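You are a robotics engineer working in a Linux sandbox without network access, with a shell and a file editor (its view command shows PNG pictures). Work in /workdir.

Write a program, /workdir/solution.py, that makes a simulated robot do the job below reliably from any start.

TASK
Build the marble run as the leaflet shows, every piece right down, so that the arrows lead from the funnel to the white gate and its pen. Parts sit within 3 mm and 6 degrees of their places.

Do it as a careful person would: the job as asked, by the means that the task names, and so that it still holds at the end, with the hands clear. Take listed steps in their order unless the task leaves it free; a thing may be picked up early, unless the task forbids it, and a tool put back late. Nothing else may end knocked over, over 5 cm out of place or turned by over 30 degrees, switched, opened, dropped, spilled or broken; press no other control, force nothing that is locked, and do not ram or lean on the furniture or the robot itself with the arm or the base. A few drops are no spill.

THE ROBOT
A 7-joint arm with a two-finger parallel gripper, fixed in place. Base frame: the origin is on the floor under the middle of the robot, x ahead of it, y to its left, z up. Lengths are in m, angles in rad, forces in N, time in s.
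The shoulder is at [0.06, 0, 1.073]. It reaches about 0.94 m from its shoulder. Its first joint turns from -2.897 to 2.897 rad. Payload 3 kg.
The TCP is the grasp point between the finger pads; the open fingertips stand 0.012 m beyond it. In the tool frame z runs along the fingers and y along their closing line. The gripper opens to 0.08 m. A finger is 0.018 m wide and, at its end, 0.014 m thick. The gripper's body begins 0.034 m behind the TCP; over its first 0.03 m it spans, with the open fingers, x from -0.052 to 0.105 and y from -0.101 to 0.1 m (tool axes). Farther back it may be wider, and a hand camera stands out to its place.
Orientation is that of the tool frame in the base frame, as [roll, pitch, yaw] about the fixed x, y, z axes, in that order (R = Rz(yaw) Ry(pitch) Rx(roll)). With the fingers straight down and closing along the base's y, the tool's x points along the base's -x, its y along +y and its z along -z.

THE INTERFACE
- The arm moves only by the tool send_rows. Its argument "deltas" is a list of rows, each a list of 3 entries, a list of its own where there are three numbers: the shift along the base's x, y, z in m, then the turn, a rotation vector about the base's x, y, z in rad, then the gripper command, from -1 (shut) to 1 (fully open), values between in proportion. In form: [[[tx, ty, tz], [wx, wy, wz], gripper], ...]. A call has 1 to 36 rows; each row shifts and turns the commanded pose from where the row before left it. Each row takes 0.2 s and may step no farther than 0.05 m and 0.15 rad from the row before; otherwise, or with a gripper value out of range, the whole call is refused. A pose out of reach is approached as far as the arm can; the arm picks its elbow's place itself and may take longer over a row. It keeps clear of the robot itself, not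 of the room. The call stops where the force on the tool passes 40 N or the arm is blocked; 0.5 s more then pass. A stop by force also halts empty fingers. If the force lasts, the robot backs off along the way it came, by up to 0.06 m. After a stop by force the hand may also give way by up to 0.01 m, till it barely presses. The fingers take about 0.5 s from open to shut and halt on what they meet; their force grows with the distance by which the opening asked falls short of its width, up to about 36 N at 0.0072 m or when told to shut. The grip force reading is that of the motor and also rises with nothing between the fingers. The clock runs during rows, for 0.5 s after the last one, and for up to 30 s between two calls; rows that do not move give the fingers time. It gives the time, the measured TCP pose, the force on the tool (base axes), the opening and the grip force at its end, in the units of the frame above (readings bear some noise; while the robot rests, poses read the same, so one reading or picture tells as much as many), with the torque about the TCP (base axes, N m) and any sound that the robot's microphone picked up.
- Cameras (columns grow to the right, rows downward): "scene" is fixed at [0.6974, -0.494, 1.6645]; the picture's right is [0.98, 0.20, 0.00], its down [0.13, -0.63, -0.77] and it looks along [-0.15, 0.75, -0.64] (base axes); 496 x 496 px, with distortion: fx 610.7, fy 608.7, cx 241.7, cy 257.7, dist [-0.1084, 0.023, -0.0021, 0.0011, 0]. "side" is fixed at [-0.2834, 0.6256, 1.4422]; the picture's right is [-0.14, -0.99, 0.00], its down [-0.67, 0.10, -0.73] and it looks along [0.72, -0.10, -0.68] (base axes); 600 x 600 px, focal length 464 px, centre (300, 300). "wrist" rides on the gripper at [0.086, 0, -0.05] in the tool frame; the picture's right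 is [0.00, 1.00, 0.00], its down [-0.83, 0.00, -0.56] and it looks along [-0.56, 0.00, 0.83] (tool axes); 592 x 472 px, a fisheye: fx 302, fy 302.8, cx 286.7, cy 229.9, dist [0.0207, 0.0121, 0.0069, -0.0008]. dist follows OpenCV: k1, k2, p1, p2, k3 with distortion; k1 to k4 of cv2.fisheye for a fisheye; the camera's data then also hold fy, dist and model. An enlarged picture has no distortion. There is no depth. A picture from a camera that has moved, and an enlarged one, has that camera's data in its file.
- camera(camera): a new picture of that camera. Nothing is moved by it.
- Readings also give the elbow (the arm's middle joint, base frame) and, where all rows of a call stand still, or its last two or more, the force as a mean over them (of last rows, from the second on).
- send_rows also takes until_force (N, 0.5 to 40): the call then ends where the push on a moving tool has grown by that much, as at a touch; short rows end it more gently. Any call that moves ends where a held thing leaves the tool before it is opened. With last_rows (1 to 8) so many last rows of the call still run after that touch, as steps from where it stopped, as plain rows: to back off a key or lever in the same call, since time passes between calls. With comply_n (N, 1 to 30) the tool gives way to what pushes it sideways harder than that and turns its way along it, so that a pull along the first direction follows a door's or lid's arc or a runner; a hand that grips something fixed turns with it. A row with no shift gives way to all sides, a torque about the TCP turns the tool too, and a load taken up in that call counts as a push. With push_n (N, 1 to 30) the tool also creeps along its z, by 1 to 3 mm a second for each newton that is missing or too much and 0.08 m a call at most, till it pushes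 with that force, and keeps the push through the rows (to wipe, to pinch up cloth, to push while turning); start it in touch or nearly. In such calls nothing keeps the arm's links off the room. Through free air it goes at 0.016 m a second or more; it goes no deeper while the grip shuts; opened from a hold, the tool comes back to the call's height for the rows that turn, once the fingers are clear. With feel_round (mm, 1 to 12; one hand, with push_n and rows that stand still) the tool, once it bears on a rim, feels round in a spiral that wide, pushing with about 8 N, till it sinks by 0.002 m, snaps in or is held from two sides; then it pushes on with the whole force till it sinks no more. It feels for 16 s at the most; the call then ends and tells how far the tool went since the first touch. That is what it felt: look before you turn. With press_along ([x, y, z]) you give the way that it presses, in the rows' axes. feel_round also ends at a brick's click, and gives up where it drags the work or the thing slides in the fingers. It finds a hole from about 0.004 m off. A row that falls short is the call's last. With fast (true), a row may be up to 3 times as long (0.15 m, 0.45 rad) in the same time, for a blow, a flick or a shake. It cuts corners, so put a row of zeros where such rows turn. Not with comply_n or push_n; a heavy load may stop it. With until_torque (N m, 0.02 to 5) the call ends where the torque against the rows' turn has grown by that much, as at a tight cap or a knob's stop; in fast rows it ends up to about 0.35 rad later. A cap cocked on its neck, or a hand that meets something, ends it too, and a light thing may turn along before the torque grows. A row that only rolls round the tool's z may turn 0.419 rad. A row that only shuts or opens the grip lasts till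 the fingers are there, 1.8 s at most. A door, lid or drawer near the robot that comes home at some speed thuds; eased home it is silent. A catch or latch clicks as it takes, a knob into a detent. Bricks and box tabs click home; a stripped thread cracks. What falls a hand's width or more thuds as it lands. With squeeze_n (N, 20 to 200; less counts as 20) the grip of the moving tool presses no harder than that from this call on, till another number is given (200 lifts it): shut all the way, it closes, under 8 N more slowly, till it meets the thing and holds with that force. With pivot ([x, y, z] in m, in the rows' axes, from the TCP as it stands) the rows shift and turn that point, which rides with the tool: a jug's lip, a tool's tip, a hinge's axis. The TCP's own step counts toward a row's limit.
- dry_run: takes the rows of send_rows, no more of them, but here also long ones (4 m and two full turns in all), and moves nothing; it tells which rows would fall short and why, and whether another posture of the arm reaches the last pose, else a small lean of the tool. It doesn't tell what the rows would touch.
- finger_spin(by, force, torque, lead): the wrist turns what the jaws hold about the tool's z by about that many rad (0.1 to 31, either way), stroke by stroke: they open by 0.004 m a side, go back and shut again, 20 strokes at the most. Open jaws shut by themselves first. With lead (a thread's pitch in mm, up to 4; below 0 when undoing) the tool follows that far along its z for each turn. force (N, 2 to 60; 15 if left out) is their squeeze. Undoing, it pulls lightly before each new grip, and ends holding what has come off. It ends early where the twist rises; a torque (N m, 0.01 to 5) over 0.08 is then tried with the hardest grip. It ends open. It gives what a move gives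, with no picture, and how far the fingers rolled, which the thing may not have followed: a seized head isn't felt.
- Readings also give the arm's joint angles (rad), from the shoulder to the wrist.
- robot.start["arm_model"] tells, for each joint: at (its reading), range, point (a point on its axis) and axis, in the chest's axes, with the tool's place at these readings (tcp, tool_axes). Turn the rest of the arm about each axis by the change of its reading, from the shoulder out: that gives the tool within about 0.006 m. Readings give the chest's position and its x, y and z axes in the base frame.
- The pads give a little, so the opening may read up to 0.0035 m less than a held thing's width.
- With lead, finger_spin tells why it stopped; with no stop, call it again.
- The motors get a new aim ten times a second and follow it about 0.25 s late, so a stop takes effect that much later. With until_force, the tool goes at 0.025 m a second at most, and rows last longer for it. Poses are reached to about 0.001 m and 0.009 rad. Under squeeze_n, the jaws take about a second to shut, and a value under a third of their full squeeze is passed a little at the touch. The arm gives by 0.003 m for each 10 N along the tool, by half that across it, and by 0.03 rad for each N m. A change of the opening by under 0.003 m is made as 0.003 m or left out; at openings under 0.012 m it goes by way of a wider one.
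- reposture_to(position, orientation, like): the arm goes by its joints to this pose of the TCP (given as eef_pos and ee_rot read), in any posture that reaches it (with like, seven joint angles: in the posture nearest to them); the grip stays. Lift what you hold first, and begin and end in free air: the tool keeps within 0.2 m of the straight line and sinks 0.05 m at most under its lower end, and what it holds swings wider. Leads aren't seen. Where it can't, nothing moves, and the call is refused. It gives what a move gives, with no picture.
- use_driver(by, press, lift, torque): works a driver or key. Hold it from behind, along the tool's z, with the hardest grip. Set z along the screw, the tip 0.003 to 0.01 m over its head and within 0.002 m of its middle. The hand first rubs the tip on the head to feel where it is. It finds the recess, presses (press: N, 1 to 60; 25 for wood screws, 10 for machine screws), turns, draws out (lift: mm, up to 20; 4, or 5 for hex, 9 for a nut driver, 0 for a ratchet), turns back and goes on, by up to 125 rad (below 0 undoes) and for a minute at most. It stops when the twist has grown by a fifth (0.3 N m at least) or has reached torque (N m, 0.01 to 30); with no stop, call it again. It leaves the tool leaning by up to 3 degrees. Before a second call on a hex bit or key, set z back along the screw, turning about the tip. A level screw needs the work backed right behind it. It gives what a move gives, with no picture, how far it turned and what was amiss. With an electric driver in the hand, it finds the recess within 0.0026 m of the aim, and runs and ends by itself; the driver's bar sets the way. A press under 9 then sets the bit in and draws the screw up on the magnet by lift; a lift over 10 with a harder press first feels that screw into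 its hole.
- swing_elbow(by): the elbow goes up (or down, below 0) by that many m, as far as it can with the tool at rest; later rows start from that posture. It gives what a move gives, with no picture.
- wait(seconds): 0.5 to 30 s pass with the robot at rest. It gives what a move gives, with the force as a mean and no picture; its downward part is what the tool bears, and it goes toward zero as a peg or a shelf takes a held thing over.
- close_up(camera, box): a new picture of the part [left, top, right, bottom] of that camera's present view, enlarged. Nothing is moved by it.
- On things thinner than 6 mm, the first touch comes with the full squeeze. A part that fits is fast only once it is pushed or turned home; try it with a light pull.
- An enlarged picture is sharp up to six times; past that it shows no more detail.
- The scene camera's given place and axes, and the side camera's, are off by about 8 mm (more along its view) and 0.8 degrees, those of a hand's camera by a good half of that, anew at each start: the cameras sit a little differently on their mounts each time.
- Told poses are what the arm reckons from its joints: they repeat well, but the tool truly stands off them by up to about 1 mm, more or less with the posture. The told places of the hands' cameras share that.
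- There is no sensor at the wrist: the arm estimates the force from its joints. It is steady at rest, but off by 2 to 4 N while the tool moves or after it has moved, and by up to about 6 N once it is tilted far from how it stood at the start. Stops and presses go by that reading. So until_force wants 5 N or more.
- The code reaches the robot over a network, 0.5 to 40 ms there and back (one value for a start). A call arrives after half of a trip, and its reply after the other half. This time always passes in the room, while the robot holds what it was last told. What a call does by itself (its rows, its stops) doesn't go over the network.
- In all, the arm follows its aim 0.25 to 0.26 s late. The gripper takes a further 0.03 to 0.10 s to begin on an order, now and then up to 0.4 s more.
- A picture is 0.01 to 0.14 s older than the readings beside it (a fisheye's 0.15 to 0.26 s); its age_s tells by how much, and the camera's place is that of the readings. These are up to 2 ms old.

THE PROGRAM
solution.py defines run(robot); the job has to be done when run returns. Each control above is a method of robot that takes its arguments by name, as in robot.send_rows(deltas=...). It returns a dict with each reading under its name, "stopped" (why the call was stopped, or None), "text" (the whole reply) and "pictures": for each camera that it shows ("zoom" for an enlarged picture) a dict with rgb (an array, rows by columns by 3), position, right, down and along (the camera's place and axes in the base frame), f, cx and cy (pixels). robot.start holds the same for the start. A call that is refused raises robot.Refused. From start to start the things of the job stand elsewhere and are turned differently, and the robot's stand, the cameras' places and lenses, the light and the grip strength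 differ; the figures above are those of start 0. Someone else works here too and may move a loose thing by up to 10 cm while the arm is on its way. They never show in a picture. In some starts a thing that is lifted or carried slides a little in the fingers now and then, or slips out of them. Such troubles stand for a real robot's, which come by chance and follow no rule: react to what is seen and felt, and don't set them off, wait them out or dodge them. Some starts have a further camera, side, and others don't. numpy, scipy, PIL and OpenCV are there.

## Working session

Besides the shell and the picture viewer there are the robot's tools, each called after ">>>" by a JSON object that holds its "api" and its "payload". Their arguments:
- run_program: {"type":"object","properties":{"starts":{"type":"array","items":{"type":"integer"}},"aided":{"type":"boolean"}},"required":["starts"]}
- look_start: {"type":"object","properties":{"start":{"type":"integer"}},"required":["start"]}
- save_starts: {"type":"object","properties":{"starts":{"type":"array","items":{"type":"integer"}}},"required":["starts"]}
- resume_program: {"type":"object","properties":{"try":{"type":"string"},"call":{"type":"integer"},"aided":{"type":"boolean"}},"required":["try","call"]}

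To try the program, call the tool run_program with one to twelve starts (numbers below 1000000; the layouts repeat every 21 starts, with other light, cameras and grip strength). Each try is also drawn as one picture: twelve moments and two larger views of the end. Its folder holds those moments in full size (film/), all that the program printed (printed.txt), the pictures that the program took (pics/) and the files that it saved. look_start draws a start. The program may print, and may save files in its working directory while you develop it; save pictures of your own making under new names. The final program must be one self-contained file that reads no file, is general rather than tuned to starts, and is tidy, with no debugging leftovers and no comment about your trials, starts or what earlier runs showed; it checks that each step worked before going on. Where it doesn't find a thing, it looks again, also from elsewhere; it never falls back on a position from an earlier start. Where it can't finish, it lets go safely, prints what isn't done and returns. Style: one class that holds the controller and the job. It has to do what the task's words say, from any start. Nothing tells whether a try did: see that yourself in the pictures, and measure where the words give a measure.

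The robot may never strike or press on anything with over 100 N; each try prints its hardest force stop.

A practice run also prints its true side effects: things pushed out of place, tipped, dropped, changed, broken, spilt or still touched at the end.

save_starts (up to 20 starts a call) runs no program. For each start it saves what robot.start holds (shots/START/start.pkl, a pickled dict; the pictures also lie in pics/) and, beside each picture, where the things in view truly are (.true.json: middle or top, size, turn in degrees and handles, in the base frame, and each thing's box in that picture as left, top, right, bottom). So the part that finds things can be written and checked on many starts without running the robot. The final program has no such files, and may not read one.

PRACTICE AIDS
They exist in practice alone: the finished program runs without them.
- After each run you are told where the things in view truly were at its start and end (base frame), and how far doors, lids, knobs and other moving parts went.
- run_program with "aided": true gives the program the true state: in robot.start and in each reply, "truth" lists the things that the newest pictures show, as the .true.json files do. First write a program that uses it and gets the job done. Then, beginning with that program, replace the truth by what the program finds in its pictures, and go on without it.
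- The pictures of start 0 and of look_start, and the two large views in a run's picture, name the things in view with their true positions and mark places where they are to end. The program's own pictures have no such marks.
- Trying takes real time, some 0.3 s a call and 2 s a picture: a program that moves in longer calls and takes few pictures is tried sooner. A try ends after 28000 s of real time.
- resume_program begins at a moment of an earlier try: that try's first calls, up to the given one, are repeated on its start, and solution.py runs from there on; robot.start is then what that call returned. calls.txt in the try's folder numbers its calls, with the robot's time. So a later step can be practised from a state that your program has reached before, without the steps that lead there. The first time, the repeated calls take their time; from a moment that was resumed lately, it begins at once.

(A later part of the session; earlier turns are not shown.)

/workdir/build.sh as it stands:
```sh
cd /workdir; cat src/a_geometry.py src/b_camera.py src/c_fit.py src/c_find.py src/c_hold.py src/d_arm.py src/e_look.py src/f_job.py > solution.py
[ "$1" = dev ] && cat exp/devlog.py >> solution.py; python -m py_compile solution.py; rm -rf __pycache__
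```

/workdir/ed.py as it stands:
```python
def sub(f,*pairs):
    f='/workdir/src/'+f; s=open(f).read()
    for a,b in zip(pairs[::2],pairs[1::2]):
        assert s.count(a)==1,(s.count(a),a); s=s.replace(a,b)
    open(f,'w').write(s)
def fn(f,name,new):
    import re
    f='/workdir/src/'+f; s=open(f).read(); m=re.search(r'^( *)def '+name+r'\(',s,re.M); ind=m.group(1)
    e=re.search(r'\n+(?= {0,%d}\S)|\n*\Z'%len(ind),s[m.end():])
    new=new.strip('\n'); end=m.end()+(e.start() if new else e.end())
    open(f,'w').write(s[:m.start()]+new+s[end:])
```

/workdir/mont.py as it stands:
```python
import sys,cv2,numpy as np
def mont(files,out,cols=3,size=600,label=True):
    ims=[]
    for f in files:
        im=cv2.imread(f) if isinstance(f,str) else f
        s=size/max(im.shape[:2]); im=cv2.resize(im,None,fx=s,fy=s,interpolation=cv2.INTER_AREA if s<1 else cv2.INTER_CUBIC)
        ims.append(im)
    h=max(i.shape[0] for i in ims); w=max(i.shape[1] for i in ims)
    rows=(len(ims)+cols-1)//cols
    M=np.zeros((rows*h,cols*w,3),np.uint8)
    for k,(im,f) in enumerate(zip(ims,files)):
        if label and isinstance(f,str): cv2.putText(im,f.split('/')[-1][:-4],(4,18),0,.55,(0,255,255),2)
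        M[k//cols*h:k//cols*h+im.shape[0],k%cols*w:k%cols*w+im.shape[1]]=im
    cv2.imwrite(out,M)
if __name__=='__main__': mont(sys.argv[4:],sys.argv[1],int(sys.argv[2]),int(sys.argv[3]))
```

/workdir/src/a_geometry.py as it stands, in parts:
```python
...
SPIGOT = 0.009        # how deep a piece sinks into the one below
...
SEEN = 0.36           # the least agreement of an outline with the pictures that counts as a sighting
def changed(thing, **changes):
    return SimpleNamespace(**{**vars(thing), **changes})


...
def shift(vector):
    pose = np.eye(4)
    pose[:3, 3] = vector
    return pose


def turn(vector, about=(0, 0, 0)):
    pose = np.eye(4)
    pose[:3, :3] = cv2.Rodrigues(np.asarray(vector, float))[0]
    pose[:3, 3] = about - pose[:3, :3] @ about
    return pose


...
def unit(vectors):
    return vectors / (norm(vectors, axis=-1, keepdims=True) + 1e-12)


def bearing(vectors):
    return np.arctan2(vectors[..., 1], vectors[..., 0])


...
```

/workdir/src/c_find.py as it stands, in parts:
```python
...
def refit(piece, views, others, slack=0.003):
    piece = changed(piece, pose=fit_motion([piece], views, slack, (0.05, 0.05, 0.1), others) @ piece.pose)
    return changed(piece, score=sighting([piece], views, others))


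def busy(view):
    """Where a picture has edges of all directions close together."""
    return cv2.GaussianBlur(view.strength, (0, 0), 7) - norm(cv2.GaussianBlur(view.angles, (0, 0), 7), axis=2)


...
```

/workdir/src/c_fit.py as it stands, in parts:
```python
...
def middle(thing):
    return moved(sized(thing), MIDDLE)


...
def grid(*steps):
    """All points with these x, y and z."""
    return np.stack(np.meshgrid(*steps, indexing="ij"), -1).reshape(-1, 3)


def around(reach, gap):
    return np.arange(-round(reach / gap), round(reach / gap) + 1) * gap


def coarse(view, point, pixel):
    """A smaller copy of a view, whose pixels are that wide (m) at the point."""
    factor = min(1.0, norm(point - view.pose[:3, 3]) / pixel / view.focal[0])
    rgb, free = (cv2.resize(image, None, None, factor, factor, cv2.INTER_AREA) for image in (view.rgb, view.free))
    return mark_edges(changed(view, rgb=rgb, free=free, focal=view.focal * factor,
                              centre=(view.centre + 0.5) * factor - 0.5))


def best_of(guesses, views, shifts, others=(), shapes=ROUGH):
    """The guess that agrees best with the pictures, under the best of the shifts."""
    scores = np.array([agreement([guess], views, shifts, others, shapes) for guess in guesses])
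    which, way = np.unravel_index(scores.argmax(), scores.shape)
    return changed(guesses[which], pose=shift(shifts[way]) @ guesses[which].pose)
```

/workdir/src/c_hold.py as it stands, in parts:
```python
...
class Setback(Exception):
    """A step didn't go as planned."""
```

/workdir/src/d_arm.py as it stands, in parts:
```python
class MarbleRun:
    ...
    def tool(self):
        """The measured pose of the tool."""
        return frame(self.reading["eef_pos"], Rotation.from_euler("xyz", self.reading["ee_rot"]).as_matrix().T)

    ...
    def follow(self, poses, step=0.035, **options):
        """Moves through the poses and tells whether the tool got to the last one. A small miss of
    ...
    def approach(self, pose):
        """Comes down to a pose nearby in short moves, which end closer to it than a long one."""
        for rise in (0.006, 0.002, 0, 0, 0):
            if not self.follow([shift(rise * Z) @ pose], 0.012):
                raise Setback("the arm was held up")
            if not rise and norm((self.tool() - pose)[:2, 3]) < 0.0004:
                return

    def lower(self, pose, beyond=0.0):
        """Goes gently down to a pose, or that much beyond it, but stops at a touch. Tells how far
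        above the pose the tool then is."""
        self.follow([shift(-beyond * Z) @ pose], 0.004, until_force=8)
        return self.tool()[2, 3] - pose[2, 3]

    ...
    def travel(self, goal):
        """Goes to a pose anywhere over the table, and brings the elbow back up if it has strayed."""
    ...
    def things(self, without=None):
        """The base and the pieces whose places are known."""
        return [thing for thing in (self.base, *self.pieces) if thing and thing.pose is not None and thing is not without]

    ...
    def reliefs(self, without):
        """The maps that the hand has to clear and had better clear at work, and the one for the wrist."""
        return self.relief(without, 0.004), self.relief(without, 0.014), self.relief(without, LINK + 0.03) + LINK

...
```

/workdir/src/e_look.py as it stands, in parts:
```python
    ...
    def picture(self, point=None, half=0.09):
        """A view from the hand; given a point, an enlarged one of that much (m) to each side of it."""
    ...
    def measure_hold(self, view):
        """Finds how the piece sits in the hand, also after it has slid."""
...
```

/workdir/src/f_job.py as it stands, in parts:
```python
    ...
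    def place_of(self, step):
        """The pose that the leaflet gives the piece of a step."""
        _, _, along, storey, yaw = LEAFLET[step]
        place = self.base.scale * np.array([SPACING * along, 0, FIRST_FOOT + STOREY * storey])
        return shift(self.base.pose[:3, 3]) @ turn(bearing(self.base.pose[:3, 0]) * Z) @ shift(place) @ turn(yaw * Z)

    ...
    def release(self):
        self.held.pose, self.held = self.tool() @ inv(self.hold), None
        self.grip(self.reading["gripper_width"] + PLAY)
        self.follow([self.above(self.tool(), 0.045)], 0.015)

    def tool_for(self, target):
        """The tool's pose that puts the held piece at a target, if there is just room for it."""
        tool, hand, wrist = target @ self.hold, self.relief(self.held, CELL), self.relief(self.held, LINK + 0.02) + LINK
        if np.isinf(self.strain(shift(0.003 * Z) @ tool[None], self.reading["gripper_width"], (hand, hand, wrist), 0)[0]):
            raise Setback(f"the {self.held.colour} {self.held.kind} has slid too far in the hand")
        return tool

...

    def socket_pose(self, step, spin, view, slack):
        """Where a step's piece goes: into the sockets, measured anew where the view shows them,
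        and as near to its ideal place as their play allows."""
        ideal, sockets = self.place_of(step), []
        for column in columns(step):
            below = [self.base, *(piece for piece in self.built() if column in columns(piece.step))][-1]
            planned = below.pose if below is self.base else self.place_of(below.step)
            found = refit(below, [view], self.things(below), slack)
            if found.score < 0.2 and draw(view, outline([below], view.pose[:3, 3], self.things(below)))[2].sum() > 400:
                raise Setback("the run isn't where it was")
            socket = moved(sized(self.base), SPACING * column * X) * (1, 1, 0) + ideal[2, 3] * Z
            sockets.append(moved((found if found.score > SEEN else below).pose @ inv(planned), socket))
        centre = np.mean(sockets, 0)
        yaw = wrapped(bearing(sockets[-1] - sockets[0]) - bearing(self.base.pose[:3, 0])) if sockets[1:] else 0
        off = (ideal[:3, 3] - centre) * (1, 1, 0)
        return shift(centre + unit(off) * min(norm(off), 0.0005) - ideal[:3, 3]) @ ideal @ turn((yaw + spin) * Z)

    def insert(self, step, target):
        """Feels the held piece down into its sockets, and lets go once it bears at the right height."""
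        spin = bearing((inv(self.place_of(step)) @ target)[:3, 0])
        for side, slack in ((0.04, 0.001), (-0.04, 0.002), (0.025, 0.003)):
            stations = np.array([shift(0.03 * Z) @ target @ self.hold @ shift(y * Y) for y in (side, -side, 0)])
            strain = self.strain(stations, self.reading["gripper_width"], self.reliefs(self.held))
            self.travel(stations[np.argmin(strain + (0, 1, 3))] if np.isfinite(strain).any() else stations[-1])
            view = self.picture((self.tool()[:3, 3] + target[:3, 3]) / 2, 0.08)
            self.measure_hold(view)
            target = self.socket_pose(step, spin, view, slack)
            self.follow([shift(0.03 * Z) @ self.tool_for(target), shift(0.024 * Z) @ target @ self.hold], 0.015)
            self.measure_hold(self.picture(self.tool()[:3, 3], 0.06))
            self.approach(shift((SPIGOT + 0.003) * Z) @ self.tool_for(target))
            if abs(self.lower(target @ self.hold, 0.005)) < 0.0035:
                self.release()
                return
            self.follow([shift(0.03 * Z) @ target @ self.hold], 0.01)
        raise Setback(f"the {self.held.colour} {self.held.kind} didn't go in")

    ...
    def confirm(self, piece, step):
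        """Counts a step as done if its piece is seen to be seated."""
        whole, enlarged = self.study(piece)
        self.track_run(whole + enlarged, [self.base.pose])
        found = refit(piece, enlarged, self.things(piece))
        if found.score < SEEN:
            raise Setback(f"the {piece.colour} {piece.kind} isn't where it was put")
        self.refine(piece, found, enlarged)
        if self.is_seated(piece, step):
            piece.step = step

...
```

View /tmp/m.png

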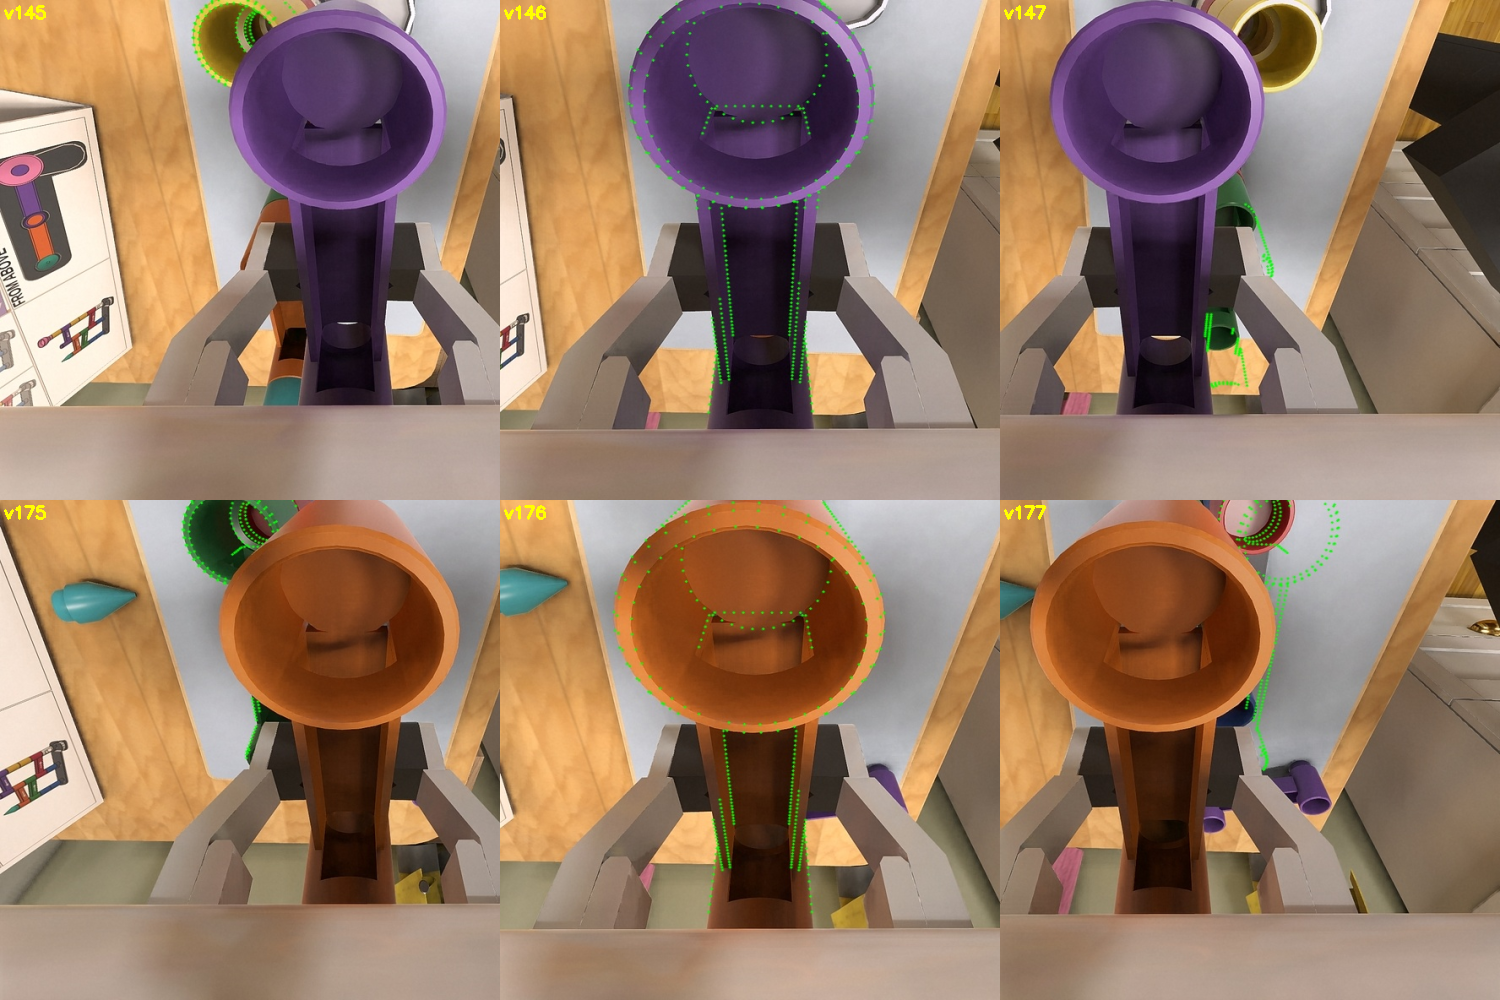

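```bash
cd /workdir && head -5 runs/018_start15/calls.txt | cut -c1-300; awk -F'[ :]+' '{print}' runs/018_start15/calls.txt | grep -nE " (8[3-7][0-9])\.[0-9] ?s" | head -40 | cut -c1-250
```

```text
1 2.2 s send_rows
2 2.9 s send_rows
3 3.9 s wait
4 3.9 s camera
5 7.9 s send_rows
658:658 830.1 s send_rows
659:659 831.2 s send_rows
660:660 839.0 s send_rows
661:661 840.4 s send_rows
662:662 841.1 s send_rows
663:663 842.1 s wait
664:664 842.1 s close_up
665:665 843.7 s send_rows
666:666 844.7 s wait
667:667 844.7 s close_up
668:668 845.7 s send_rows
669:669 846.4 s send_rows
670:670 847.1 s send_rows
671:671 847.8 s send_rows
672:672 848.6 s send_rows
673:673 849.9 s send_rows
674:674 851.1 s send_rows
675:675 852.7 s send_rows
676:676 853.4 s send_rows
677:677 854.4 s wait
678:678 854.4 s close_up
679:679 855.8 s send_rows
680:680 863.8 s send_rows
681:681 865.3 s send_rows
682:682 866.0 s send_rows
683:683 868.9 s send_rows
684:684 870.2 s send_rows
685:685 871.4 s send_rows
686:686 878.1 s send_rows
687:687 878.8 s send_rows
688:688 879.8 s wait
689:689 879.8 s camera
```

```bash
cd /workdir && cat > solution.py <<'E'
import numpy as np
def run(robot):
    r=robot.start; p0=np.array(r['eef_pos'])
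    def show(t,r): print(t,((np.array(r['eef_pos'])-p0)*1e3).round(1),r['contact_force'],r['torque'],r['gripper_width'],r['stopped'])
    show('start',r)
    r=robot.send_rows(deltas=[[[0,0.00005,-0.0034],[0,0,0],-1]]*5,until_force=8); show('lower',r); print(r['text'][:700])
    r=robot.wait(seconds=1); show('wait',r)
    for i in range(8):
        r=robot.send_rows(deltas=[[[0,0,-0.001],[0,0,0],-1]]); show(i,r)
        if abs(r['contact_force'][2])>20: break
E
```

```text
(no output)
```

>>> {"api": "resume_program", "payload": {"try": "018_start15", "call": 672}}

```text
start 15: the program ran to its end; ended at 857 s after 10 calls; force stops 0; side effects: marble chute10 is still touched; picture: runs/019_start15/film.png
truly, at the start (base frame, m): marble run base middle [0.374, 0.354, 0.763], turned -41.0 degrees; blue marble tube middle [0.04, 0.49, 0.776], turned -73.0 degrees; blue marble tube middle [0.182, 0.538, 0.776], turned 83.0 degrees; white marble gate middle [0.509, 0.119, 0.776], turned 55.0 degrees; blue marble tube middle [0.155, 0.389, 0.776], turned -16.0 degrees; red marble chute middle [0.69, 0.022, 0.763], turned -135.0 degrees; green marble chute middle [0.293, 0.609, 0.776], turned -45.0 degrees; yellow marble tube middle [0.378, 0.18, 0.776], turned 46.0 degrees; orange marble chute middle [0.244, 0.561, 0.776], turned -45.0 degrees; yellow marble tube middle [0.492, 0.054, 0.776], turned -41.0 degrees; purple marble chute middle [0.519, 0.229, 0.776], turned -140.0 degrees; teal marble spire middle [0.195, 0.344, 0.778], turned 92.0 degrees; yellow marble tube middle [0.703, 0.311, 0.763], turned 139.0 degrees; pink marble funnel middle [0.589, 0.144, 0.775], turned -59.0 degrees; blue work board middle [0.4, 0.342, 0.749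], turned -45.0 degrees
truly, at the end (base frame, m): marble run base middle [0.374, 0.354, 0.763], turned -41.0 degrees; blue marble tube middle [0.307, 0.454, 0.826], turned -67.0 degrees; blue marble tube middle [0.306, 0.453, 0.788], turned 79.0 degrees; white marble gate middle [0.481, 0.298, 0.788], turned -42.0 degrees; blue marble tube middle [0.394, 0.376, 0.788], turned -62.0 degrees; red marble chute middle [0.438, 0.337, 0.826], turned -42.0 degrees; green marble chute middle [0.35, 0.415, 0.864], turned -42.0 degrees; yellow marble tube middle [0.481, 0.298, 0.864], turned -4.0 degrees; orange marble chute middle [0.35, 0.416, 0.902], turned 138.0 degrees; yellow marble tube middle [0.48, 0.299, 0.902], turned -14.0 degrees; purple marble chute middle [0.437, 0.338, 0.943], turned 138.0 degrees; teal marble spire middle [0.307, 0.455, 0.942], turned 43.0 degrees; yellow marble tube middle [0.703, 0.311, 0.763], turned 139.0 degrees; pink marble funnel middle [0.589, 0.144, 0.775], turned -59.0 degrees; blue work board middle [0.4, 0.342, 0.749], turned -45.0 degrees; marble run leaflet middle [0.513, 0.755, 0.879], turned -53.0 degrees
start [0. 0. 0.] [1.7, 1.0, -0.7] [-0.36, 0.37, -0.14] 0.0253 None
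lower [-0.5  0.4 -7.3] [-0.7, -0.8, -0.5] [-0.21, 0.08, -0.17] 0.0253 stopped in row 4: the force on the tool changed by as much as was asked; the commanded pose now lies on the row's line, as far along as the tool got
clock: 850.0
eef_pos: [0.4358, 0.3369, 0.9462]
ee_rot: [3.131, -0.166, -0.725]
contact_force: [-0.7, -0.8, -0.5]
torque: [-0.21, 0.08, -0.17]
gripper_width: 0.0253
gripper_force: 29.6
joint angles: [1.098, 0.058, -0.33, 2.358, -0.22, 0.738, -1.485]
elbow: [0.1281, 0.0731, 1.3838]
joints allow a turn about the tool's z of: [3.491, -2.094]
chest position: [-0.0, 0.0001, 1.073]
chest axes: [[1.0, 0.0, 0.0], [0.0, 1.0, 0.0], [0.0, 0.0, 1.0]]
stopped in row 4: the force on the tool changed by as much as was asked; the commanded pose now lies on the row's line, as far along as the tool got
wait [-0.3  0.5 -6.9] [-0.9, -0.7, -0.7] [-0.19, 0.03, -0.18] 0.0253 None
0 [-0.2  0.5 -7.2] [-0.8, -0.5, -0.7] [-0.19, 0.07, -0.19] 0.0253 None
1 [-0.1  0.3 -8.3] [-1.3, -1.1, 1.4] [-0.14, 0.09, -0.15] 0.0253 None
2 [ 0.   0.4 -8.5] [-1.2, -1.2, 3.4] [-0.09, 0.15, -0.18] 0.0253 None
3 [ 0.1  0.6 -8.5] [-0.9, -1.7, 6.0] [-0.09, 0.2, -0.19] 0.0253 None
4 [ 0.2  0.8 -8.6] [-1.8, -2.0, 8.5] [-0.1, 0.19, -0.18] 0.0253 None
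5 [ 0.3  1.  -8.5] [-2.1, -2.6, 10.7] [-0.14, 0.21, -0.16] 0.0253 None
6 [ 0.2  1.  -8.6] [-0.3, -3.9, 12.5] [-0.17, 0.17, -0.16] 0.0253 None
7 [ 0.5  1.3 -8.6] [-2.9, -4.3, 14.9] [-0.2, 0.12, -0.13] 0.0253 None
```

```bash
cd /workdir && cat > solution.py <<'E'
import numpy as np
def run(robot):
    r=robot.start; p0=np.array(r['eef_pos'])
    def tr():
        t=robot.camera(camera='scene')['truth']
        if isinstance(t,dict): t=sum(t.values(),[]) if all(isinstance(v,list) for v in t.values()) else t
        try: return [(x['name'][:3],x['middle'][2]) for x in t if x['name'][:3] in('pur','ora','tea','gre')]
        except Exception as e: return str(t)[:300]
    def show(t,r,T=False): print(t,((np.array(r['eef_pos'])-p0)*1e3).round(1),r['contact_force'],r['torque'],bool(r['stopped']),tr() if T else '')
    def mv(x,y,z,g=-1,n=1,**k): return robot.send_rows(deltas=[[[x/1e3,y/1e3,z/1e3],[0,0,0],g]]*n,**k)
    show('lower',mv(0,.05,-3.4,n=5,until_force=8),1)
    show('press',mv(0,0,-2,n=2),1)
    show('back',mv(0,0,2,n=2),1)
    for i in range(3): show('up',mv(0,0,1.5),1)
    show('down',mv(0,0,-1.5,n=4),1)
    show('open',mv(0,0,0,-0.1,3),1)
    show('wait',robot.wait(seconds=1),1)
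E
```

```text
(no output)
```

>>> {"api": "resume_program", "payload": {"try": "018_start15", "call": 672, "aided": true}}

```text
start 15: the program ran to its end; ended at 858 s after 18 calls; force stops 0; side effects: none; picture: runs/020_start15/film.png
truly, at the start (base frame, m): marble run base middle [0.374, 0.354, 0.763], turned -41.0 degrees; blue marble tube middle [0.04, 0.49, 0.776], turned -73.0 degrees; blue marble tube middle [0.182, 0.538, 0.776], turned 83.0 degrees; white marble gate middle [0.509, 0.119, 0.776], turned 55.0 degrees; blue marble tube middle [0.155, 0.389, 0.776], turned -16.0 degrees; red marble chute middle [0.69, 0.022, 0.763], turned -135.0 degrees; green marble chute middle [0.293, 0.609, 0.776], turned -45.0 degrees; yellow marble tube middle [0.378, 0.18, 0.776], turned 46.0 degrees; orange marble chute middle [0.244, 0.561, 0.776], turned -45.0 degrees; yellow marble tube middle [0.492, 0.054, 0.776], turned -41.0 degrees; purple marble chute middle [0.519, 0.229, 0.776], turned -140.0 degrees; teal marble spire middle [0.195, 0.344, 0.778], turned 92.0 degrees; yellow marble tube middle [0.703, 0.311, 0.763], turned 139.0 degrees; pink marble funnel middle [0.589, 0.144, 0.775], turned -59.0 degrees; blue work board middle [0.4, 0.342, 0.749], turned -45.0 degrees
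truly, at the end (base frame, m): marble run base middle [0.374, 0.354, 0.763], turned -41.0 degrees; blue marble tube middle [0.307, 0.454, 0.826], turned -67.0 degrees; blue marble tube middle [0.306, 0.453, 0.788], turned 79.0 degrees; white marble gate middle [0.481, 0.298, 0.788], turned -42.0 degrees; blue marble tube middle [0.394, 0.376, 0.788], turned -62.0 degrees; red marble chute middle [0.438, 0.337, 0.826], turned -42.0 degrees; green marble chute middle [0.35, 0.415, 0.864], turned -42.0 degrees; yellow marble tube middle [0.481, 0.298, 0.864], turned -4.0 degrees; orange marble chute middle [0.35, 0.416, 0.902], turned 138.0 degrees; yellow marble tube middle [0.48, 0.298, 0.902], turned -14.0 degrees; purple marble chute middle [0.437, 0.338, 0.94], turned 138.0 degrees; teal marble spire middle [0.306, 0.455, 0.942], turned 43.0 degrees; yellow marble tube middle [0.703, 0.311, 0.763], turned 139.0 degrees; pink marble funnel middle [0.589, 0.144, 0.775], turned -59.0 degrees; blue work board middle [0.4, 0.342, 0.749], turned -45.0 degrees; marble run leaflet middle [0.513, 0.755, 0.879], turned -53.0 degrees
{'name': 'marble run base', 'centre': [0.374, 0.354, 0.763], 'size': [0.296, 0.132, 0.021], 'yaw': -41.0, 'tilt': 0, 'foot_top_z': [0.752, 0.774]}, {'name': 'blue marble tube', 'centre': [0.307, 0.454, 0.826], 'size': [0.033, 0.033, 0.048], 'yaw': -67.0, 'tilt': 0, 'foot_top_z': [0.802, 0.85]}, {'n
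up [ 0.3  0.3 -5. ] [0.4, -1.4, -0.2] [-0.13, 0.17, -0.13] False [{'name': 'marble run base', 'centre': [0.374, 0.354, 0.763], 'size': [0.296, 0.132, 0.021], 'yaw': -41.0, 'tilt': 0, 'foot_top_z': [0.752, 0.774]}, {'name': 'blue marble tube', 'centre': [0.307, 0.454, 0.826], 'size': [0.033, 0.033, 0.048], 'yaw': -67.0, 'tilt': 0, 'foot_top_z': [0.802, 0.85]}, {'n
up [-0.5  0.3 -3.5] [0.1, -1.1, -1.4] [-0.18, 0.11, -0.13] False [{'name': 'marble run base', 'centre': [0.374, 0.354, 0.763], 'size': [0.296, 0.132, 0.021], 'yaw': -41.0, 'tilt': 0, 'foot_top_z': [0.752, 0.774]}, {'name': 'blue marble tube', 'centre': [0.307, 0.454, 0.826], 'size': [0.033, 0.033, 0.048], 'yaw': -67.0, 'tilt': 0, 'foot_top_z': [0.802, 0.85]}, {'n
up [-0.3  0.2 -2.7] [-0.4, -1.4, -0.8] [-0.14, 0.05, -0.16] False [{'name': 'marble run base', 'centre': [0.374, 0.354, 0.763], 'size': [0.296, 0.132, 0.021], 'yaw': -41.0, 'tilt': 0, 'foot_top_z': [0.752, 0.774]}, {'name': 'blue marble tube', 'centre': [0.307, 0.454, 0.826], 'size': [0.033, 0.033, 0.048], 'yaw': -67.0, 'tilt': 0, 'foot_top_z': [0.802, 0.85]}, {'n
down [ 0.1  0.7 -8. ] [-0.1, 0.1, 1.2] [-0.31, 0.08, -0.08] False [{'name': 'marble run base', 'centre': [0.374, 0.354, 0.763], 'size': [0.296, 0.132, 0.021], 'yaw': -41.0, 'tilt': 0, 'foot_top_z': [0.752, 0.774]}, {'name': 'blue marble tube', 'centre': [0.307, 0.454, 0.826], 'size': [0.033, 0.033, 0.048], 'yaw': -67.0, 'tilt': 0, 'foot_top_z': [0.802, 0.85]}, {'n
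open [ 0.1  0.6 -8. ] [-0.1, 0.4, 1.7] [-0.26, 0.12, -0.08] False [{'name': 'marble run base', 'centre': [0.374, 0.354, 0.763], 'size': [0.296, 0.132, 0.021], 'yaw': -41.0, 'tilt': 0, 'foot_top_z': [0.752, 0.774]}, {'name': 'blue marble tube', 'centre': [0.307, 0.454, 0.826], 'size': [0.033, 0.033, 0.048], 'yaw': -67.0, 'tilt': 0, 'foot_top_z': [0.802, 0.85]}, {'n
wait [ 0.1  0.7 -8. ] [-0.3, 0.3, 1.7] [-0.24, 0.12, -0.07] False [{'name': 'marble run base', 'centre': [0.374, 0.354, 0.763], 'size': [0.296, 0.132, 0.021], 'yaw': -41.0, 'tilt': 0, 'foot_top_z': [0.752, 0.774]}, {'name': 'blue marble tube', 'centre': [0.307, 0.454, 0.826], 'size': [0.033, 0.033, 0.048], 'yaw': -67.0, 'tilt': 0, 'foot_top_z': [0.802, 0.85]}, {'n
```

```bash
cd /workdir && cat > solution.py <<'E'
import numpy as np
def run(robot):
    r=robot.start; p0=np.array(r['eef_pos']); F=open('log.txt','w',buffering=1)
    def tr():
        t=robot.camera(camera='scene')['truth']
        return [(x['name'][:3],x['foot_top_z'],x['tilt']) for x in t if x['name'][:3] in('pur','ora','tea')]
    def show(t,r,T=False): print(t,((np.array(r['eef_pos'])-p0)*1e3).round(1),r['contact_force'],r['torque'],r['gripper_width'],tr() if T else '',file=F)
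    def mv(x,y,z,g=-1,n=1,**k): return robot.send_rows(deltas=[[[x/1e3,y/1e3,z/1e3],[0,0,0],g]]*n,**k)
    show('lower',mv(0,.05,-3.4,n=5,until_force=8),1)
    show('press',mv(0,0,-2,n=2),1)
    robot.close_up(camera='wrist',box=[180,130,400,350])
    show('back',mv(0,0,2,n=2),1)
    for i in range(3): show('up',mv(0,0,1.5),1)
    show('down',mv(0,0,-1.5,n=5),1)
    for x,y in ((1,0),(-2,0),(1,1),(0,-2),(0,1)): show(f'side{x},{y}',mv(x,y,0),1)
    for i in range(5): show('more',mv(0,0,-2),1)
E
```

```text
(no output)
```

>>> {"api": "resume_program", "payload": {"try": "018_start15", "call": 672, "aided": true}}

```text
start 15: the program ran to its end; ended at 863 s after 35 calls; force stops 0; side effects: marble chute10 is still touched; picture: runs/021_start15/film.png
truly, at the start (base frame, m): marble run base middle [0.374, 0.354, 0.763], turned -41.0 degrees; blue marble tube middle [0.04, 0.49, 0.776], turned -73.0 degrees; blue marble tube middle [0.182, 0.538, 0.776], turned 83.0 degrees; white marble gate middle [0.509, 0.119, 0.776], turned 55.0 degrees; blue marble tube middle [0.155, 0.389, 0.776], turned -16.0 degrees; red marble chute middle [0.69, 0.022, 0.763], turned -135.0 degrees; green marble chute middle [0.293, 0.609, 0.776], turned -45.0 degrees; yellow marble tube middle [0.378, 0.18, 0.776], turned 46.0 degrees; orange marble chute middle [0.244, 0.561, 0.776], turned -45.0 degrees; yellow marble tube middle [0.492, 0.054, 0.776], turned -41.0 degrees; purple marble chute middle [0.519, 0.229, 0.776], turned -140.0 degrees; teal marble spire middle [0.195, 0.344, 0.778], turned 92.0 degrees; yellow marble tube middle [0.703, 0.311, 0.763], turned 139.0 degrees; pink marble funnel middle [0.589, 0.144, 0.775], turned -59.0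 degrees; blue work board middle [0.4, 0.342, 0.749], turned -45.0 degrees
truly, at the end (base frame, m): marble run base middle [0.374, 0.354, 0.763], turned -41.0 degrees; blue marble tube middle [0.307, 0.454, 0.826], turned -67.0 degrees; blue marble tube middle [0.306, 0.453, 0.788], turned 79.0 degrees; white marble gate middle [0.481, 0.298, 0.788], turned -42.0 degrees; blue marble tube middle [0.394, 0.376, 0.788], turned -62.0 degrees; red marble chute middle [0.437, 0.337, 0.826], turned -42.0 degrees; green marble chute middle [0.35, 0.416, 0.864], turned -42.0 degrees; yellow marble tube middle [0.48, 0.299, 0.864], turned -4.0 degrees; orange marble chute middle [0.35, 0.416, 0.902], turned 138.0 degrees; yellow marble tube middle [0.48, 0.299, 0.902], turned -14.0 degrees; purple marble chute middle [0.437, 0.338, 0.943], turned 138.0 degrees; teal marble spire middle [0.306, 0.455, 0.942], turned 43.0 degrees; yellow marble tube middle [0.703, 0.311, 0.763], turned 139.0 degrees; pink marble funnel middle [0.589, 0.144, 0.775], turned -59.0 degrees; blue work board middle [0.4, 0.342, 0.749], turned -45.0 degrees; marble run leaflet middle [0.513, 0.755, 0.879], turned -53.0 degrees
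```

```bash
cd /workdir && cat runs/021_start15/log.txt | tr -d "',"
```

```text
lower [-0.5  0.4 -7.3] [-0.7 -0.8 -0.5] [-0.21 0.08 -0.17] 0.0253 [(ora [0.879 0.928] 1) (pur [0.918 0.972] 3) (tea [0.917 0.97] 1)]
press [ 0.2  0.8 -8.4] [0.4 -1.4 5.5] [-0.14 0.33 -0.13] 0.0253 [(ora [0.878 0.926] 0) (pur [0.916 0.971] 3) (tea [0.916 0.968] 0)]
back [ 0.   0.4 -6.9] [0.3 0.0 -1.0] [-0.32 0.21 -0.07] 0.0253 [(ora [0.879 0.928] 1) (pur [0.918 0.972] 3) (tea [0.918 0.971] 1)]
up [ 0.4  0.5 -5.1] [0.5 -1.7 -0.6] [-0.11 0.16 -0.11] 0.0253 [(ora [0.881 0.93] 1) (pur [0.92 0.974] 3) (tea [0.92 0.973] 1)]
up [-0.4  0.4 -3.6] [0.1 -1.2 -1.6] [-0.17 0.13 -0.12] 0.0253 [(ora [0.882 0.931] 1) (pur [0.921 0.976] 2) (tea [0.92 0.973] 1)]
up [-0.1  0.4 -2. ] [-0.2 -1.3 -0.8] [-0.2 0.11 -0.15] 0.0253 [(ora [0.884 0.933] 1) (pur [0.923 0.977] 2) (tea [0.923 0.976] 1)]
down [ 0.   0.8 -8.4] [-0.3 0.1 3.5] [-0.3 0.04 -0.08] 0.0253 [(ora [0.878 0.926] 1) (pur [0.916 0.971] 3) (tea [0.916 0.968] 1)]
side10 [ 0.5  0.8 -8.4] [-0.8 -0.1 5.0] [-0.2 0.09 -0.12] 0.0253 [(ora [0.878 0.927] 0) (pur [0.916 0.971] 3) (tea [0.917 0.969] 0)]
side-20 [-0.4  0.6 -8.3] [1.7 -1.0 4.7] [-0.26 0.05 -0.07] 0.0253 [(ora [0.878 0.926] 1) (pur [0.916 0.971] 3) (tea [0.916 0.969] 1)]
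side11 [ 0.1  1.1 -8.6] [1.1 -1.7 4.1] [-0.23 0.09 -0.06] 0.0253 [(ora [0.878 0.926] 0) (pur [0.916 0.971] 3) (tea [0.916 0.968] 0)]
side0-2 [-0.1  0.4 -8.5] [1.0 0.5 3.9] [-0.2 0.25 -0.09] 0.0253 [(ora [0.878 0.927] 1) (pur [0.916 0.971] 3) (tea [0.917 0.969] 1)]
side01 [-0.1  0.5 -8.5] [1.3 0.1 3.8] [-0.21 0.23 -0.08] 0.0253 [(ora [0.878 0.927] 1) (pur [0.916 0.971] 3) (tea [0.917 0.969] 1)]
more [ 0.2  0.8 -8.6] [1.2 -0.4 7.9] [-0.26 0.27 -0.1] 0.0253 [(ora [0.878 0.927] 1) (pur [0.916 0.971] 3) (tea [0.917 0.969] 1)]
more [ 0.1  1.2 -8.6] [0.0 -1.6 12.1] [-0.3 0.23 -0.11] 0.0253 [(ora [0.878 0.926] 0) (pur [0.916 0.971] 3) (tea [0.916 0.968] 0)]
more [ 0.1  1.1 -8.7] [-0.2 -1.4 16.0] [-0.39 0.3 -0.13] 0.0253 [(ora [0.878 0.926] 0) (pur [0.916 0.971] 3) (tea [0.916 0.968] 0)]
more [ 0.2  1.3 -8.8] [-0.7 -2.1 20.3] [-0.4 0.32 -0.13] 0.0253 [(ora [0.878 0.926] 0) (pur [0.916 0.971] 3) (tea [0.916 0.968] 0)]
more [ 0.2  1.3 -8.9] [1.1 -3.0 22.2] [-0.38 0.31 -0.13] 0.0253 [(ora [0.878 0.926] 0) (pur [0.916 0.97] 3) (tea [0.916 0.968] 0)]
```

```bash
cd /workdir && cat > solution.py <<'E'
import numpy as np
def run(robot):
    S={'r':robot.start}; p0=np.array(robot.start['eef_pos']); F=open('log.txt','w',buffering=1)
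    def pos(): return (np.array(S['r']['eef_pos'])-p0)*1e3
    def mv(d,g=-1,n=1,**k): S['r']=robot.send_rows(deltas=[[list(np.array(d)/1e3/n),[0,0,0],g]]*n,**k)
    def to(p,g=-1,n=1,**k): mv(np.array(p)-pos(),g,n,**k)
    a=np.array([.75,-.66,0]); b=np.array([.66,.75,0]); c=np.array([0,.5,0]); Z=np.array([0,0,1.])
    for n in (5,17):
      for u in (0,-.8,.8,-1.6,1.6):
        for v in (0,-.8,.8,-1.6,1.6):
            p=c+u*a+v*b
            to(p+2*Z); mv((p+2*Z-pos())/2-2*Z); q=pos()-c
            mv(-17*Z,n=n,until_force=8); h=pos()[2]+12
            print(f'({q@a:.1f},{q@b:.1f}):{h:.1f}',end='  ',file=F)
            if h>2.5:
                mv(0*Z,-.2,3); to(c-12*Z,-.2,2); mv((c-12*Z-pos())/2,-.2); mv(0*Z,-1,3)
                t=robot.camera(camera='scene')['truth']; print([(x['foot_top_z'],x['tilt']) for x in t if x['name'][:3]=='pur'],end=' ',file=F)
            mv((2-pos()[2])*Z,n=3)
        print(file=F)
      t=robot.camera(camera='scene')['truth']; print([(x['name'][:3],x['foot_top_z'],x['tilt']) for x in t if x['name'][:3] in('pur','ora')],file=F)
E
```

```text
(no output)
```

>>> {"api": "resume_program", "payload": {"try": "018_start15", "call": 672, "aided": true}}

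```text
start 15: the program ran to its end; ended at 1162 s after 262 calls; force stops 0; side effects: marble chute10 is still touched; picture: runs/022_start15/film.png
truly, at the start (base frame, m): marble run base middle [0.374, 0.354, 0.763], turned -41.0 degrees; blue marble tube middle [0.04, 0.49, 0.776], turned -73.0 degrees; blue marble tube middle [0.182, 0.538, 0.776], turned 83.0 degrees; white marble gate middle [0.509, 0.119, 0.776], turned 55.0 degrees; blue marble tube middle [0.155, 0.389, 0.776], turned -16.0 degrees; red marble chute middle [0.69, 0.022, 0.763], turned -135.0 degrees; green marble chute middle [0.293, 0.609, 0.776], turned -45.0 degrees; yellow marble tube middle [0.378, 0.18, 0.776], turned 46.0 degrees; orange marble chute middle [0.244, 0.561, 0.776], turned -45.0 degrees; yellow marble tube middle [0.492, 0.054, 0.776], turned -41.0 degrees; purple marble chute middle [0.519, 0.229, 0.776], turned -140.0 degrees; teal marble spire middle [0.195, 0.344, 0.778], turned 92.0 degrees; yellow marble tube middle [0.703, 0.311, 0.763], turned 139.0 degrees; pink marble funnel middle [0.589, 0.144, 0.775], turned -59.0 degrees; blue work board middle [0.4, 0.342, 0.749], turned -45.0 degrees
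truly, at the end (base frame, m): marble run base middle [0.375, 0.353, 0.763], turned -42.0 degrees; blue marble tube middle [0.307, 0.452, 0.826], turned -72.0 degrees; blue marble tube middle [0.307, 0.452, 0.788], turned 78.0 degrees; white marble gate middle [0.482, 0.298, 0.788], turned -42.0 degrees; blue marble tube middle [0.395, 0.375, 0.788], turned -68.0 degrees; red marble chute middle [0.438, 0.336, 0.826], turned -42.0 degrees; green marble chute middle [0.351, 0.414, 0.864], turned -42.0 degrees; yellow marble tube middle [0.481, 0.298, 0.864], turned -9.0 degrees; orange marble chute middle [0.351, 0.413, 0.902], turned 139.0 degrees; yellow marble tube middle [0.481, 0.298, 0.902], turned -9.0 degrees; purple marble chute middle [0.44, 0.336, 0.964], turned 138.0 degrees; teal marble spire middle [0.307, 0.452, 0.942], turned 67.0 degrees; yellow marble tube middle [0.703, 0.311, 0.763], turned 139.0 degrees; pink marble funnel middle [0.59, 0.144, 0.775], turned -59.0 degrees; blue work board middle [0.4, 0.342, 0.749], turned -45.0 degrees; marble run leaflet middle [0.513, 0.755, 0.879], turned -53.0 degrees
```

```bash
cd /workdir && cat runs/022_start15/log.txt | tr -d "'"
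```

```text
(-0.8,0.3):0.3  (0.2,-0.6):0.5  (0.2,1.8):7.8  [([0.916, 0.964], 0)] (-0.7,-1.4):-0.1  (0.3,1.5):6.9  [([0.916, 0.975], 5)] 
(-1.5,0.4):2.0  (-0.3,-0.7):1.2  (-0.4,0.9):2.2  (0.1,-1.3):2.8  [([0.916, 0.964], 0)] (-0.4,1.5):8.4  [([0.916, 0.964], 0)] 
(0.8,0.4):7.4  [([0.916, 0.964], 0)] (1.0,-0.6):7.7  [([0.916, 0.964], 0)] (0.8,1.0):6.2  [([0.916, 0.964], 0)] (0.9,-1.1):4.5  [([0.916, 0.964], 0)] (1.3,1.8):10.4  [([0.916, 0.964], 0)] 
(-1.6,0.1):0.1  (-1.4,-0.4):2.6  [([0.916, 0.964], 1)] (-1.6,0.6):-0.0  (-1.8,-2.1):9.2  [([0.916, 0.964], 0)] (-1.4,1.9):9.6  [([0.924, 0.974], 3)] 
(1.7,0.6):-2.5  (1.1,-0.9):0.1  (1.7,0.8):-3.3  (1.2,-1.2):-1.9  (1.7,1.7):-1.9  
[(ora, [0.88, 0.939], 4), (pur, [0.935, 0.986], 1)]
(-0.1,0.3):-2.2  (0.1,-1.5):-2.6  (0.3,0.7):-2.7  (0.2,-1.6):-2.6  (-0.4,2.2):-2.8  
(-0.7,-0.5):-2.6  (-0.7,-1.0):-2.6  (-0.7,0.8):-2.6  (-0.5,-1.2):-2.8  (-1.6,1.9):-3.0  
(1.5,-0.2):-3.0  (1.0,-0.6):-2.9  (0.3,1.3):-2.7  (0.7,-0.9):-2.6  (1.2,1.6):-2.7  
(-1.6,0.2):-2.5  (-1.6,-0.9):-4.3  (-1.6,1.2):-2.1  (-2.0,-1.4):-3.0  (-2.0,1.3):-2.7  
(1.7,0.8):-0.9  (1.5,-1.2):-0.2  (1.2,0.4):-0.1  (1.5,-1.6):-0.1  (1.2,2.3):-0.4  
[(ora, [0.878, 0.926], 0), (pur, [0.939, 0.988], 1)]
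```

```bash
cd /workdir
python - <<'E'
from ed import *
fn('f_job.py','insert','''    def insert(self, step, target):
        """Lines the held piece up with its sockets, feels it down into them and lets go. One that
        catches on a rim is let go as well: it then drops home, whereas a pull may lift the run."""
        piece, spin = self.held, bearing((inv(self.place_of(step)) @ target)[:3, 0])
        stations = np.array([shift(0.03 * Z) @ target @ self.hold @ shift(y * Y) for y in (0.04, -0.04, 0)])
        strain = self.strain(stations, self.reading["gripper_width"], self.reliefs(piece))
        self.travel(stations[np.argmin(strain + (0, 1, 3))] if np.isfinite(strain).any() else stations[-1])
        view = self.picture((self.tool()[:3, 3] + target[:3, 3]) / 2, 0.08)
        self.measure_hold(view)
        target = self.socket_pose(step, spin, view)
        self.follow([shift(0.03 * Z) @ self.tool_for(target), shift(0.024 * Z) @ target @ self.hold], 0.015)
        self.measure_hold(self.picture(self.tool()[:3, 3], 0.06))
        self.approach(shift((SPIGOT + 0.003) * Z) @ self.tool_for(target))
        if self.lower(target @ self.hold, 0.005) > SPIGOT + 0.0025:
            raise Setback(f"the {piece.colour} {piece.kind} didn't go in")
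        self.release()
        piece.pose = target
''')
sub('f_job.py','def socket_pose(self, step, spin, view, slack):','def socket_pose(self, step, spin, view):',
 'self.things(below), slack)','self.things(below), 0.001)',
 'and as near to its ideal place as their play allows."""','and a little toward its ideal place, lest their play add up."""',
 'unit(off) * min(norm(off), 0.0005)','unit(off) * min(0.35 * norm(off), 0.0006)',
 '''        found = refit(piece, enlarged, self.things(piece))
        if found.score < SEEN:
            raise Setback(f"the {piece.colour} {piece.kind} isn't where it was put")''',
 '''        found = find_askew(piece, enlarged, self.things(piece))
        if found.score < SEEN:
            raise Setback(f"the {piece.colour} {piece.kind} isn't where it was put")''')
sub('c_find.py','''def busy(view):''','''def find_askew(piece, views, others):
    """The piece at its pose or, if the pictures show it better so, askew on its socket's rim."""
    pitch = 0.1 if piece.kind == "chute" else 0.4
    guesses = [changed(piece, pose=piece.pose @ turn(tilt, SPIGOT * Z))
               for tilt in grid(around(0.4, 0.1), around(pitch, pitch / 4), [0])]
    shifts = grid(around(0.006, 0.002), around(0.006, 0.002), 0.006 + around(0.008, 0.002))
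    askew = refit(best_of(guesses, [coarse(view, middle(piece), 0.001) for view in views], shifts, others), views, others)
    same = refit(piece, views, others)
    return askew if askew.score > same.score + 0.03 else same


def busy(view):''')
E
sh build.sh dev; cat dev.py | head -60
```

```text
import glob,json,time,pickle,sys,os
exec(compile(''.join(open(f'/workdir/src/{_f}.py').read() for _f in 'a_geometry b_camera c_fit c_find c_hold d_arm e_look f_job'.split()),'/workdir/solution.py','exec'))
from tools_truth import truth
from mont import mont
np.set_printoptions(precision=3,suppress=True,linewidth=200)
MOUNT=frame([0.0858,0,-0.0497],[[0,1,0],[-.8269,0,-.5623],[-.5623,0,.8269]])
RUNS={int(d.split('start')[1]):d for d in sorted(glob.glob('/workdir/runs/00[78]_start*'))}
def loadpic(f):
    p=json.load(open(f[:-3]+'json')); p['rgb']=cv2.imread(f)[...,::-1].copy(); return p
def load(s):
    V=[make_view(loadpic(f)) for f in sorted(glob.glob(RUNS[s]+'/pics/*wrist.png'))]
    for v in V: v.free=open_sight(v,MOUNT,.08)
    return V
def tz(s): return [t for t in truth(s%21) if 'base' in t['name']][0]['foot_top_z'][0]-.006
def show(v,things,others=(),crop=None,size=400):
    st=outline(things,v.pose[:3,3],others); u,n,sh=draw(v,st); sh=sh>0
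    if crop is None: c=(u[sh].min(0)+u[sh].max(0))/2 if sh.any() else v.centre; r=np.ptp(u[sh],axis=0).max()*.65 if sh.any() else 200
    else: c=np.array(v.rgb.shape[1::-1])/2; r=c[0]
    k=size/(2*r); A=np.array([[k,0,size/2-k*c[0]],[0,k,size/2-k*c[1]]]); im=cv2.warpAffine(v.rgb[...,::-1],A,(size,size),flags=cv2.INTER_CUBIC)
    for p in u[sh]@A[:,:2].T+A[:,2]: cv2.circle(im,tuple((p*8).round().astype(int).tolist()),5,(0,255,0),-1,cv2.LINE_AA,3)
    return im
def true(s,name): return [t for t in truth(s%21) if name in t['name']]
def err(s,p,T=None):
    T=min(T or true(s,p.colour),key=lambda t:norm(t['centre']-middle(p)))
    c=moved(sized(p),SURFACE[p.kind][:,2].max()/2*Z)
    o=f"{norm(c-T['centre'])*1e3:.0f}"
    dt=np.degrees(np.arccos(min(1,p.pose[2,2])))-T['tilt']; dy=np.degrees(wrapped(bearing(p.pose[:3,0])-np.radians(T['yaw'])))
    return o+(f"t{dt:.0f}" if abs(dt)>4 else '')+(f"y{dy:.0f}" if p.kind=='chute' and abs(dy)>2 else '')
def records(run):
    R={}; f=open(f'/workdir/runs/{run}/views.pkl','rb')
    while True:
        try: r=pickle.load(f)
        except EOFError: return R
        R[r[0].n]=r
_R={}
def at(run,n):
    """(controller, view) at picture n of a run"""
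    if run not in _R: _R[run]=records(run)
    v,w,tool,base,pieces,held,hold=pickle.loads(pickle.dumps(_R[run][n]))
    s=MarbleRun.__new__(MarbleRun); vars(s).update(pickle.load(open(sorted(glob.glob(f'/workdir/runs/{run}/state*.pkl'))[0],'rb')))
    s.base,s.pieces,s.held,s.hold=base,pieces,held,hold
    s.reading.update(eef_pos=tool[:3,3],ee_rot=Rotation.from_matrix(tool[:3,:3]).as_euler('xyz'),gripper_width=w)
    v.rgb=cv2.imdecode(v.rgb,1); v.pose=v.told@s.seat; v.free=open_sight(v,s.mount@s.seat,w)
    return s,mark_edges(v)
def pc(s,colour,near=None): return min((p for p in s.pieces if p.colour==colour and p.pose is not None),key=lambda p:0 if near is None else norm(middle(p)[:2]-near))
def tile(ims,cols,f='/tmp/m.png'):
    ims=list(ims); ims+=[0*ims[0]]*(-len(ims)%cols); cv2.imwrite(f,np.vstack([np.hstack(ims[i:i+cols]) for i in range(0,len(ims),cols)]))
```

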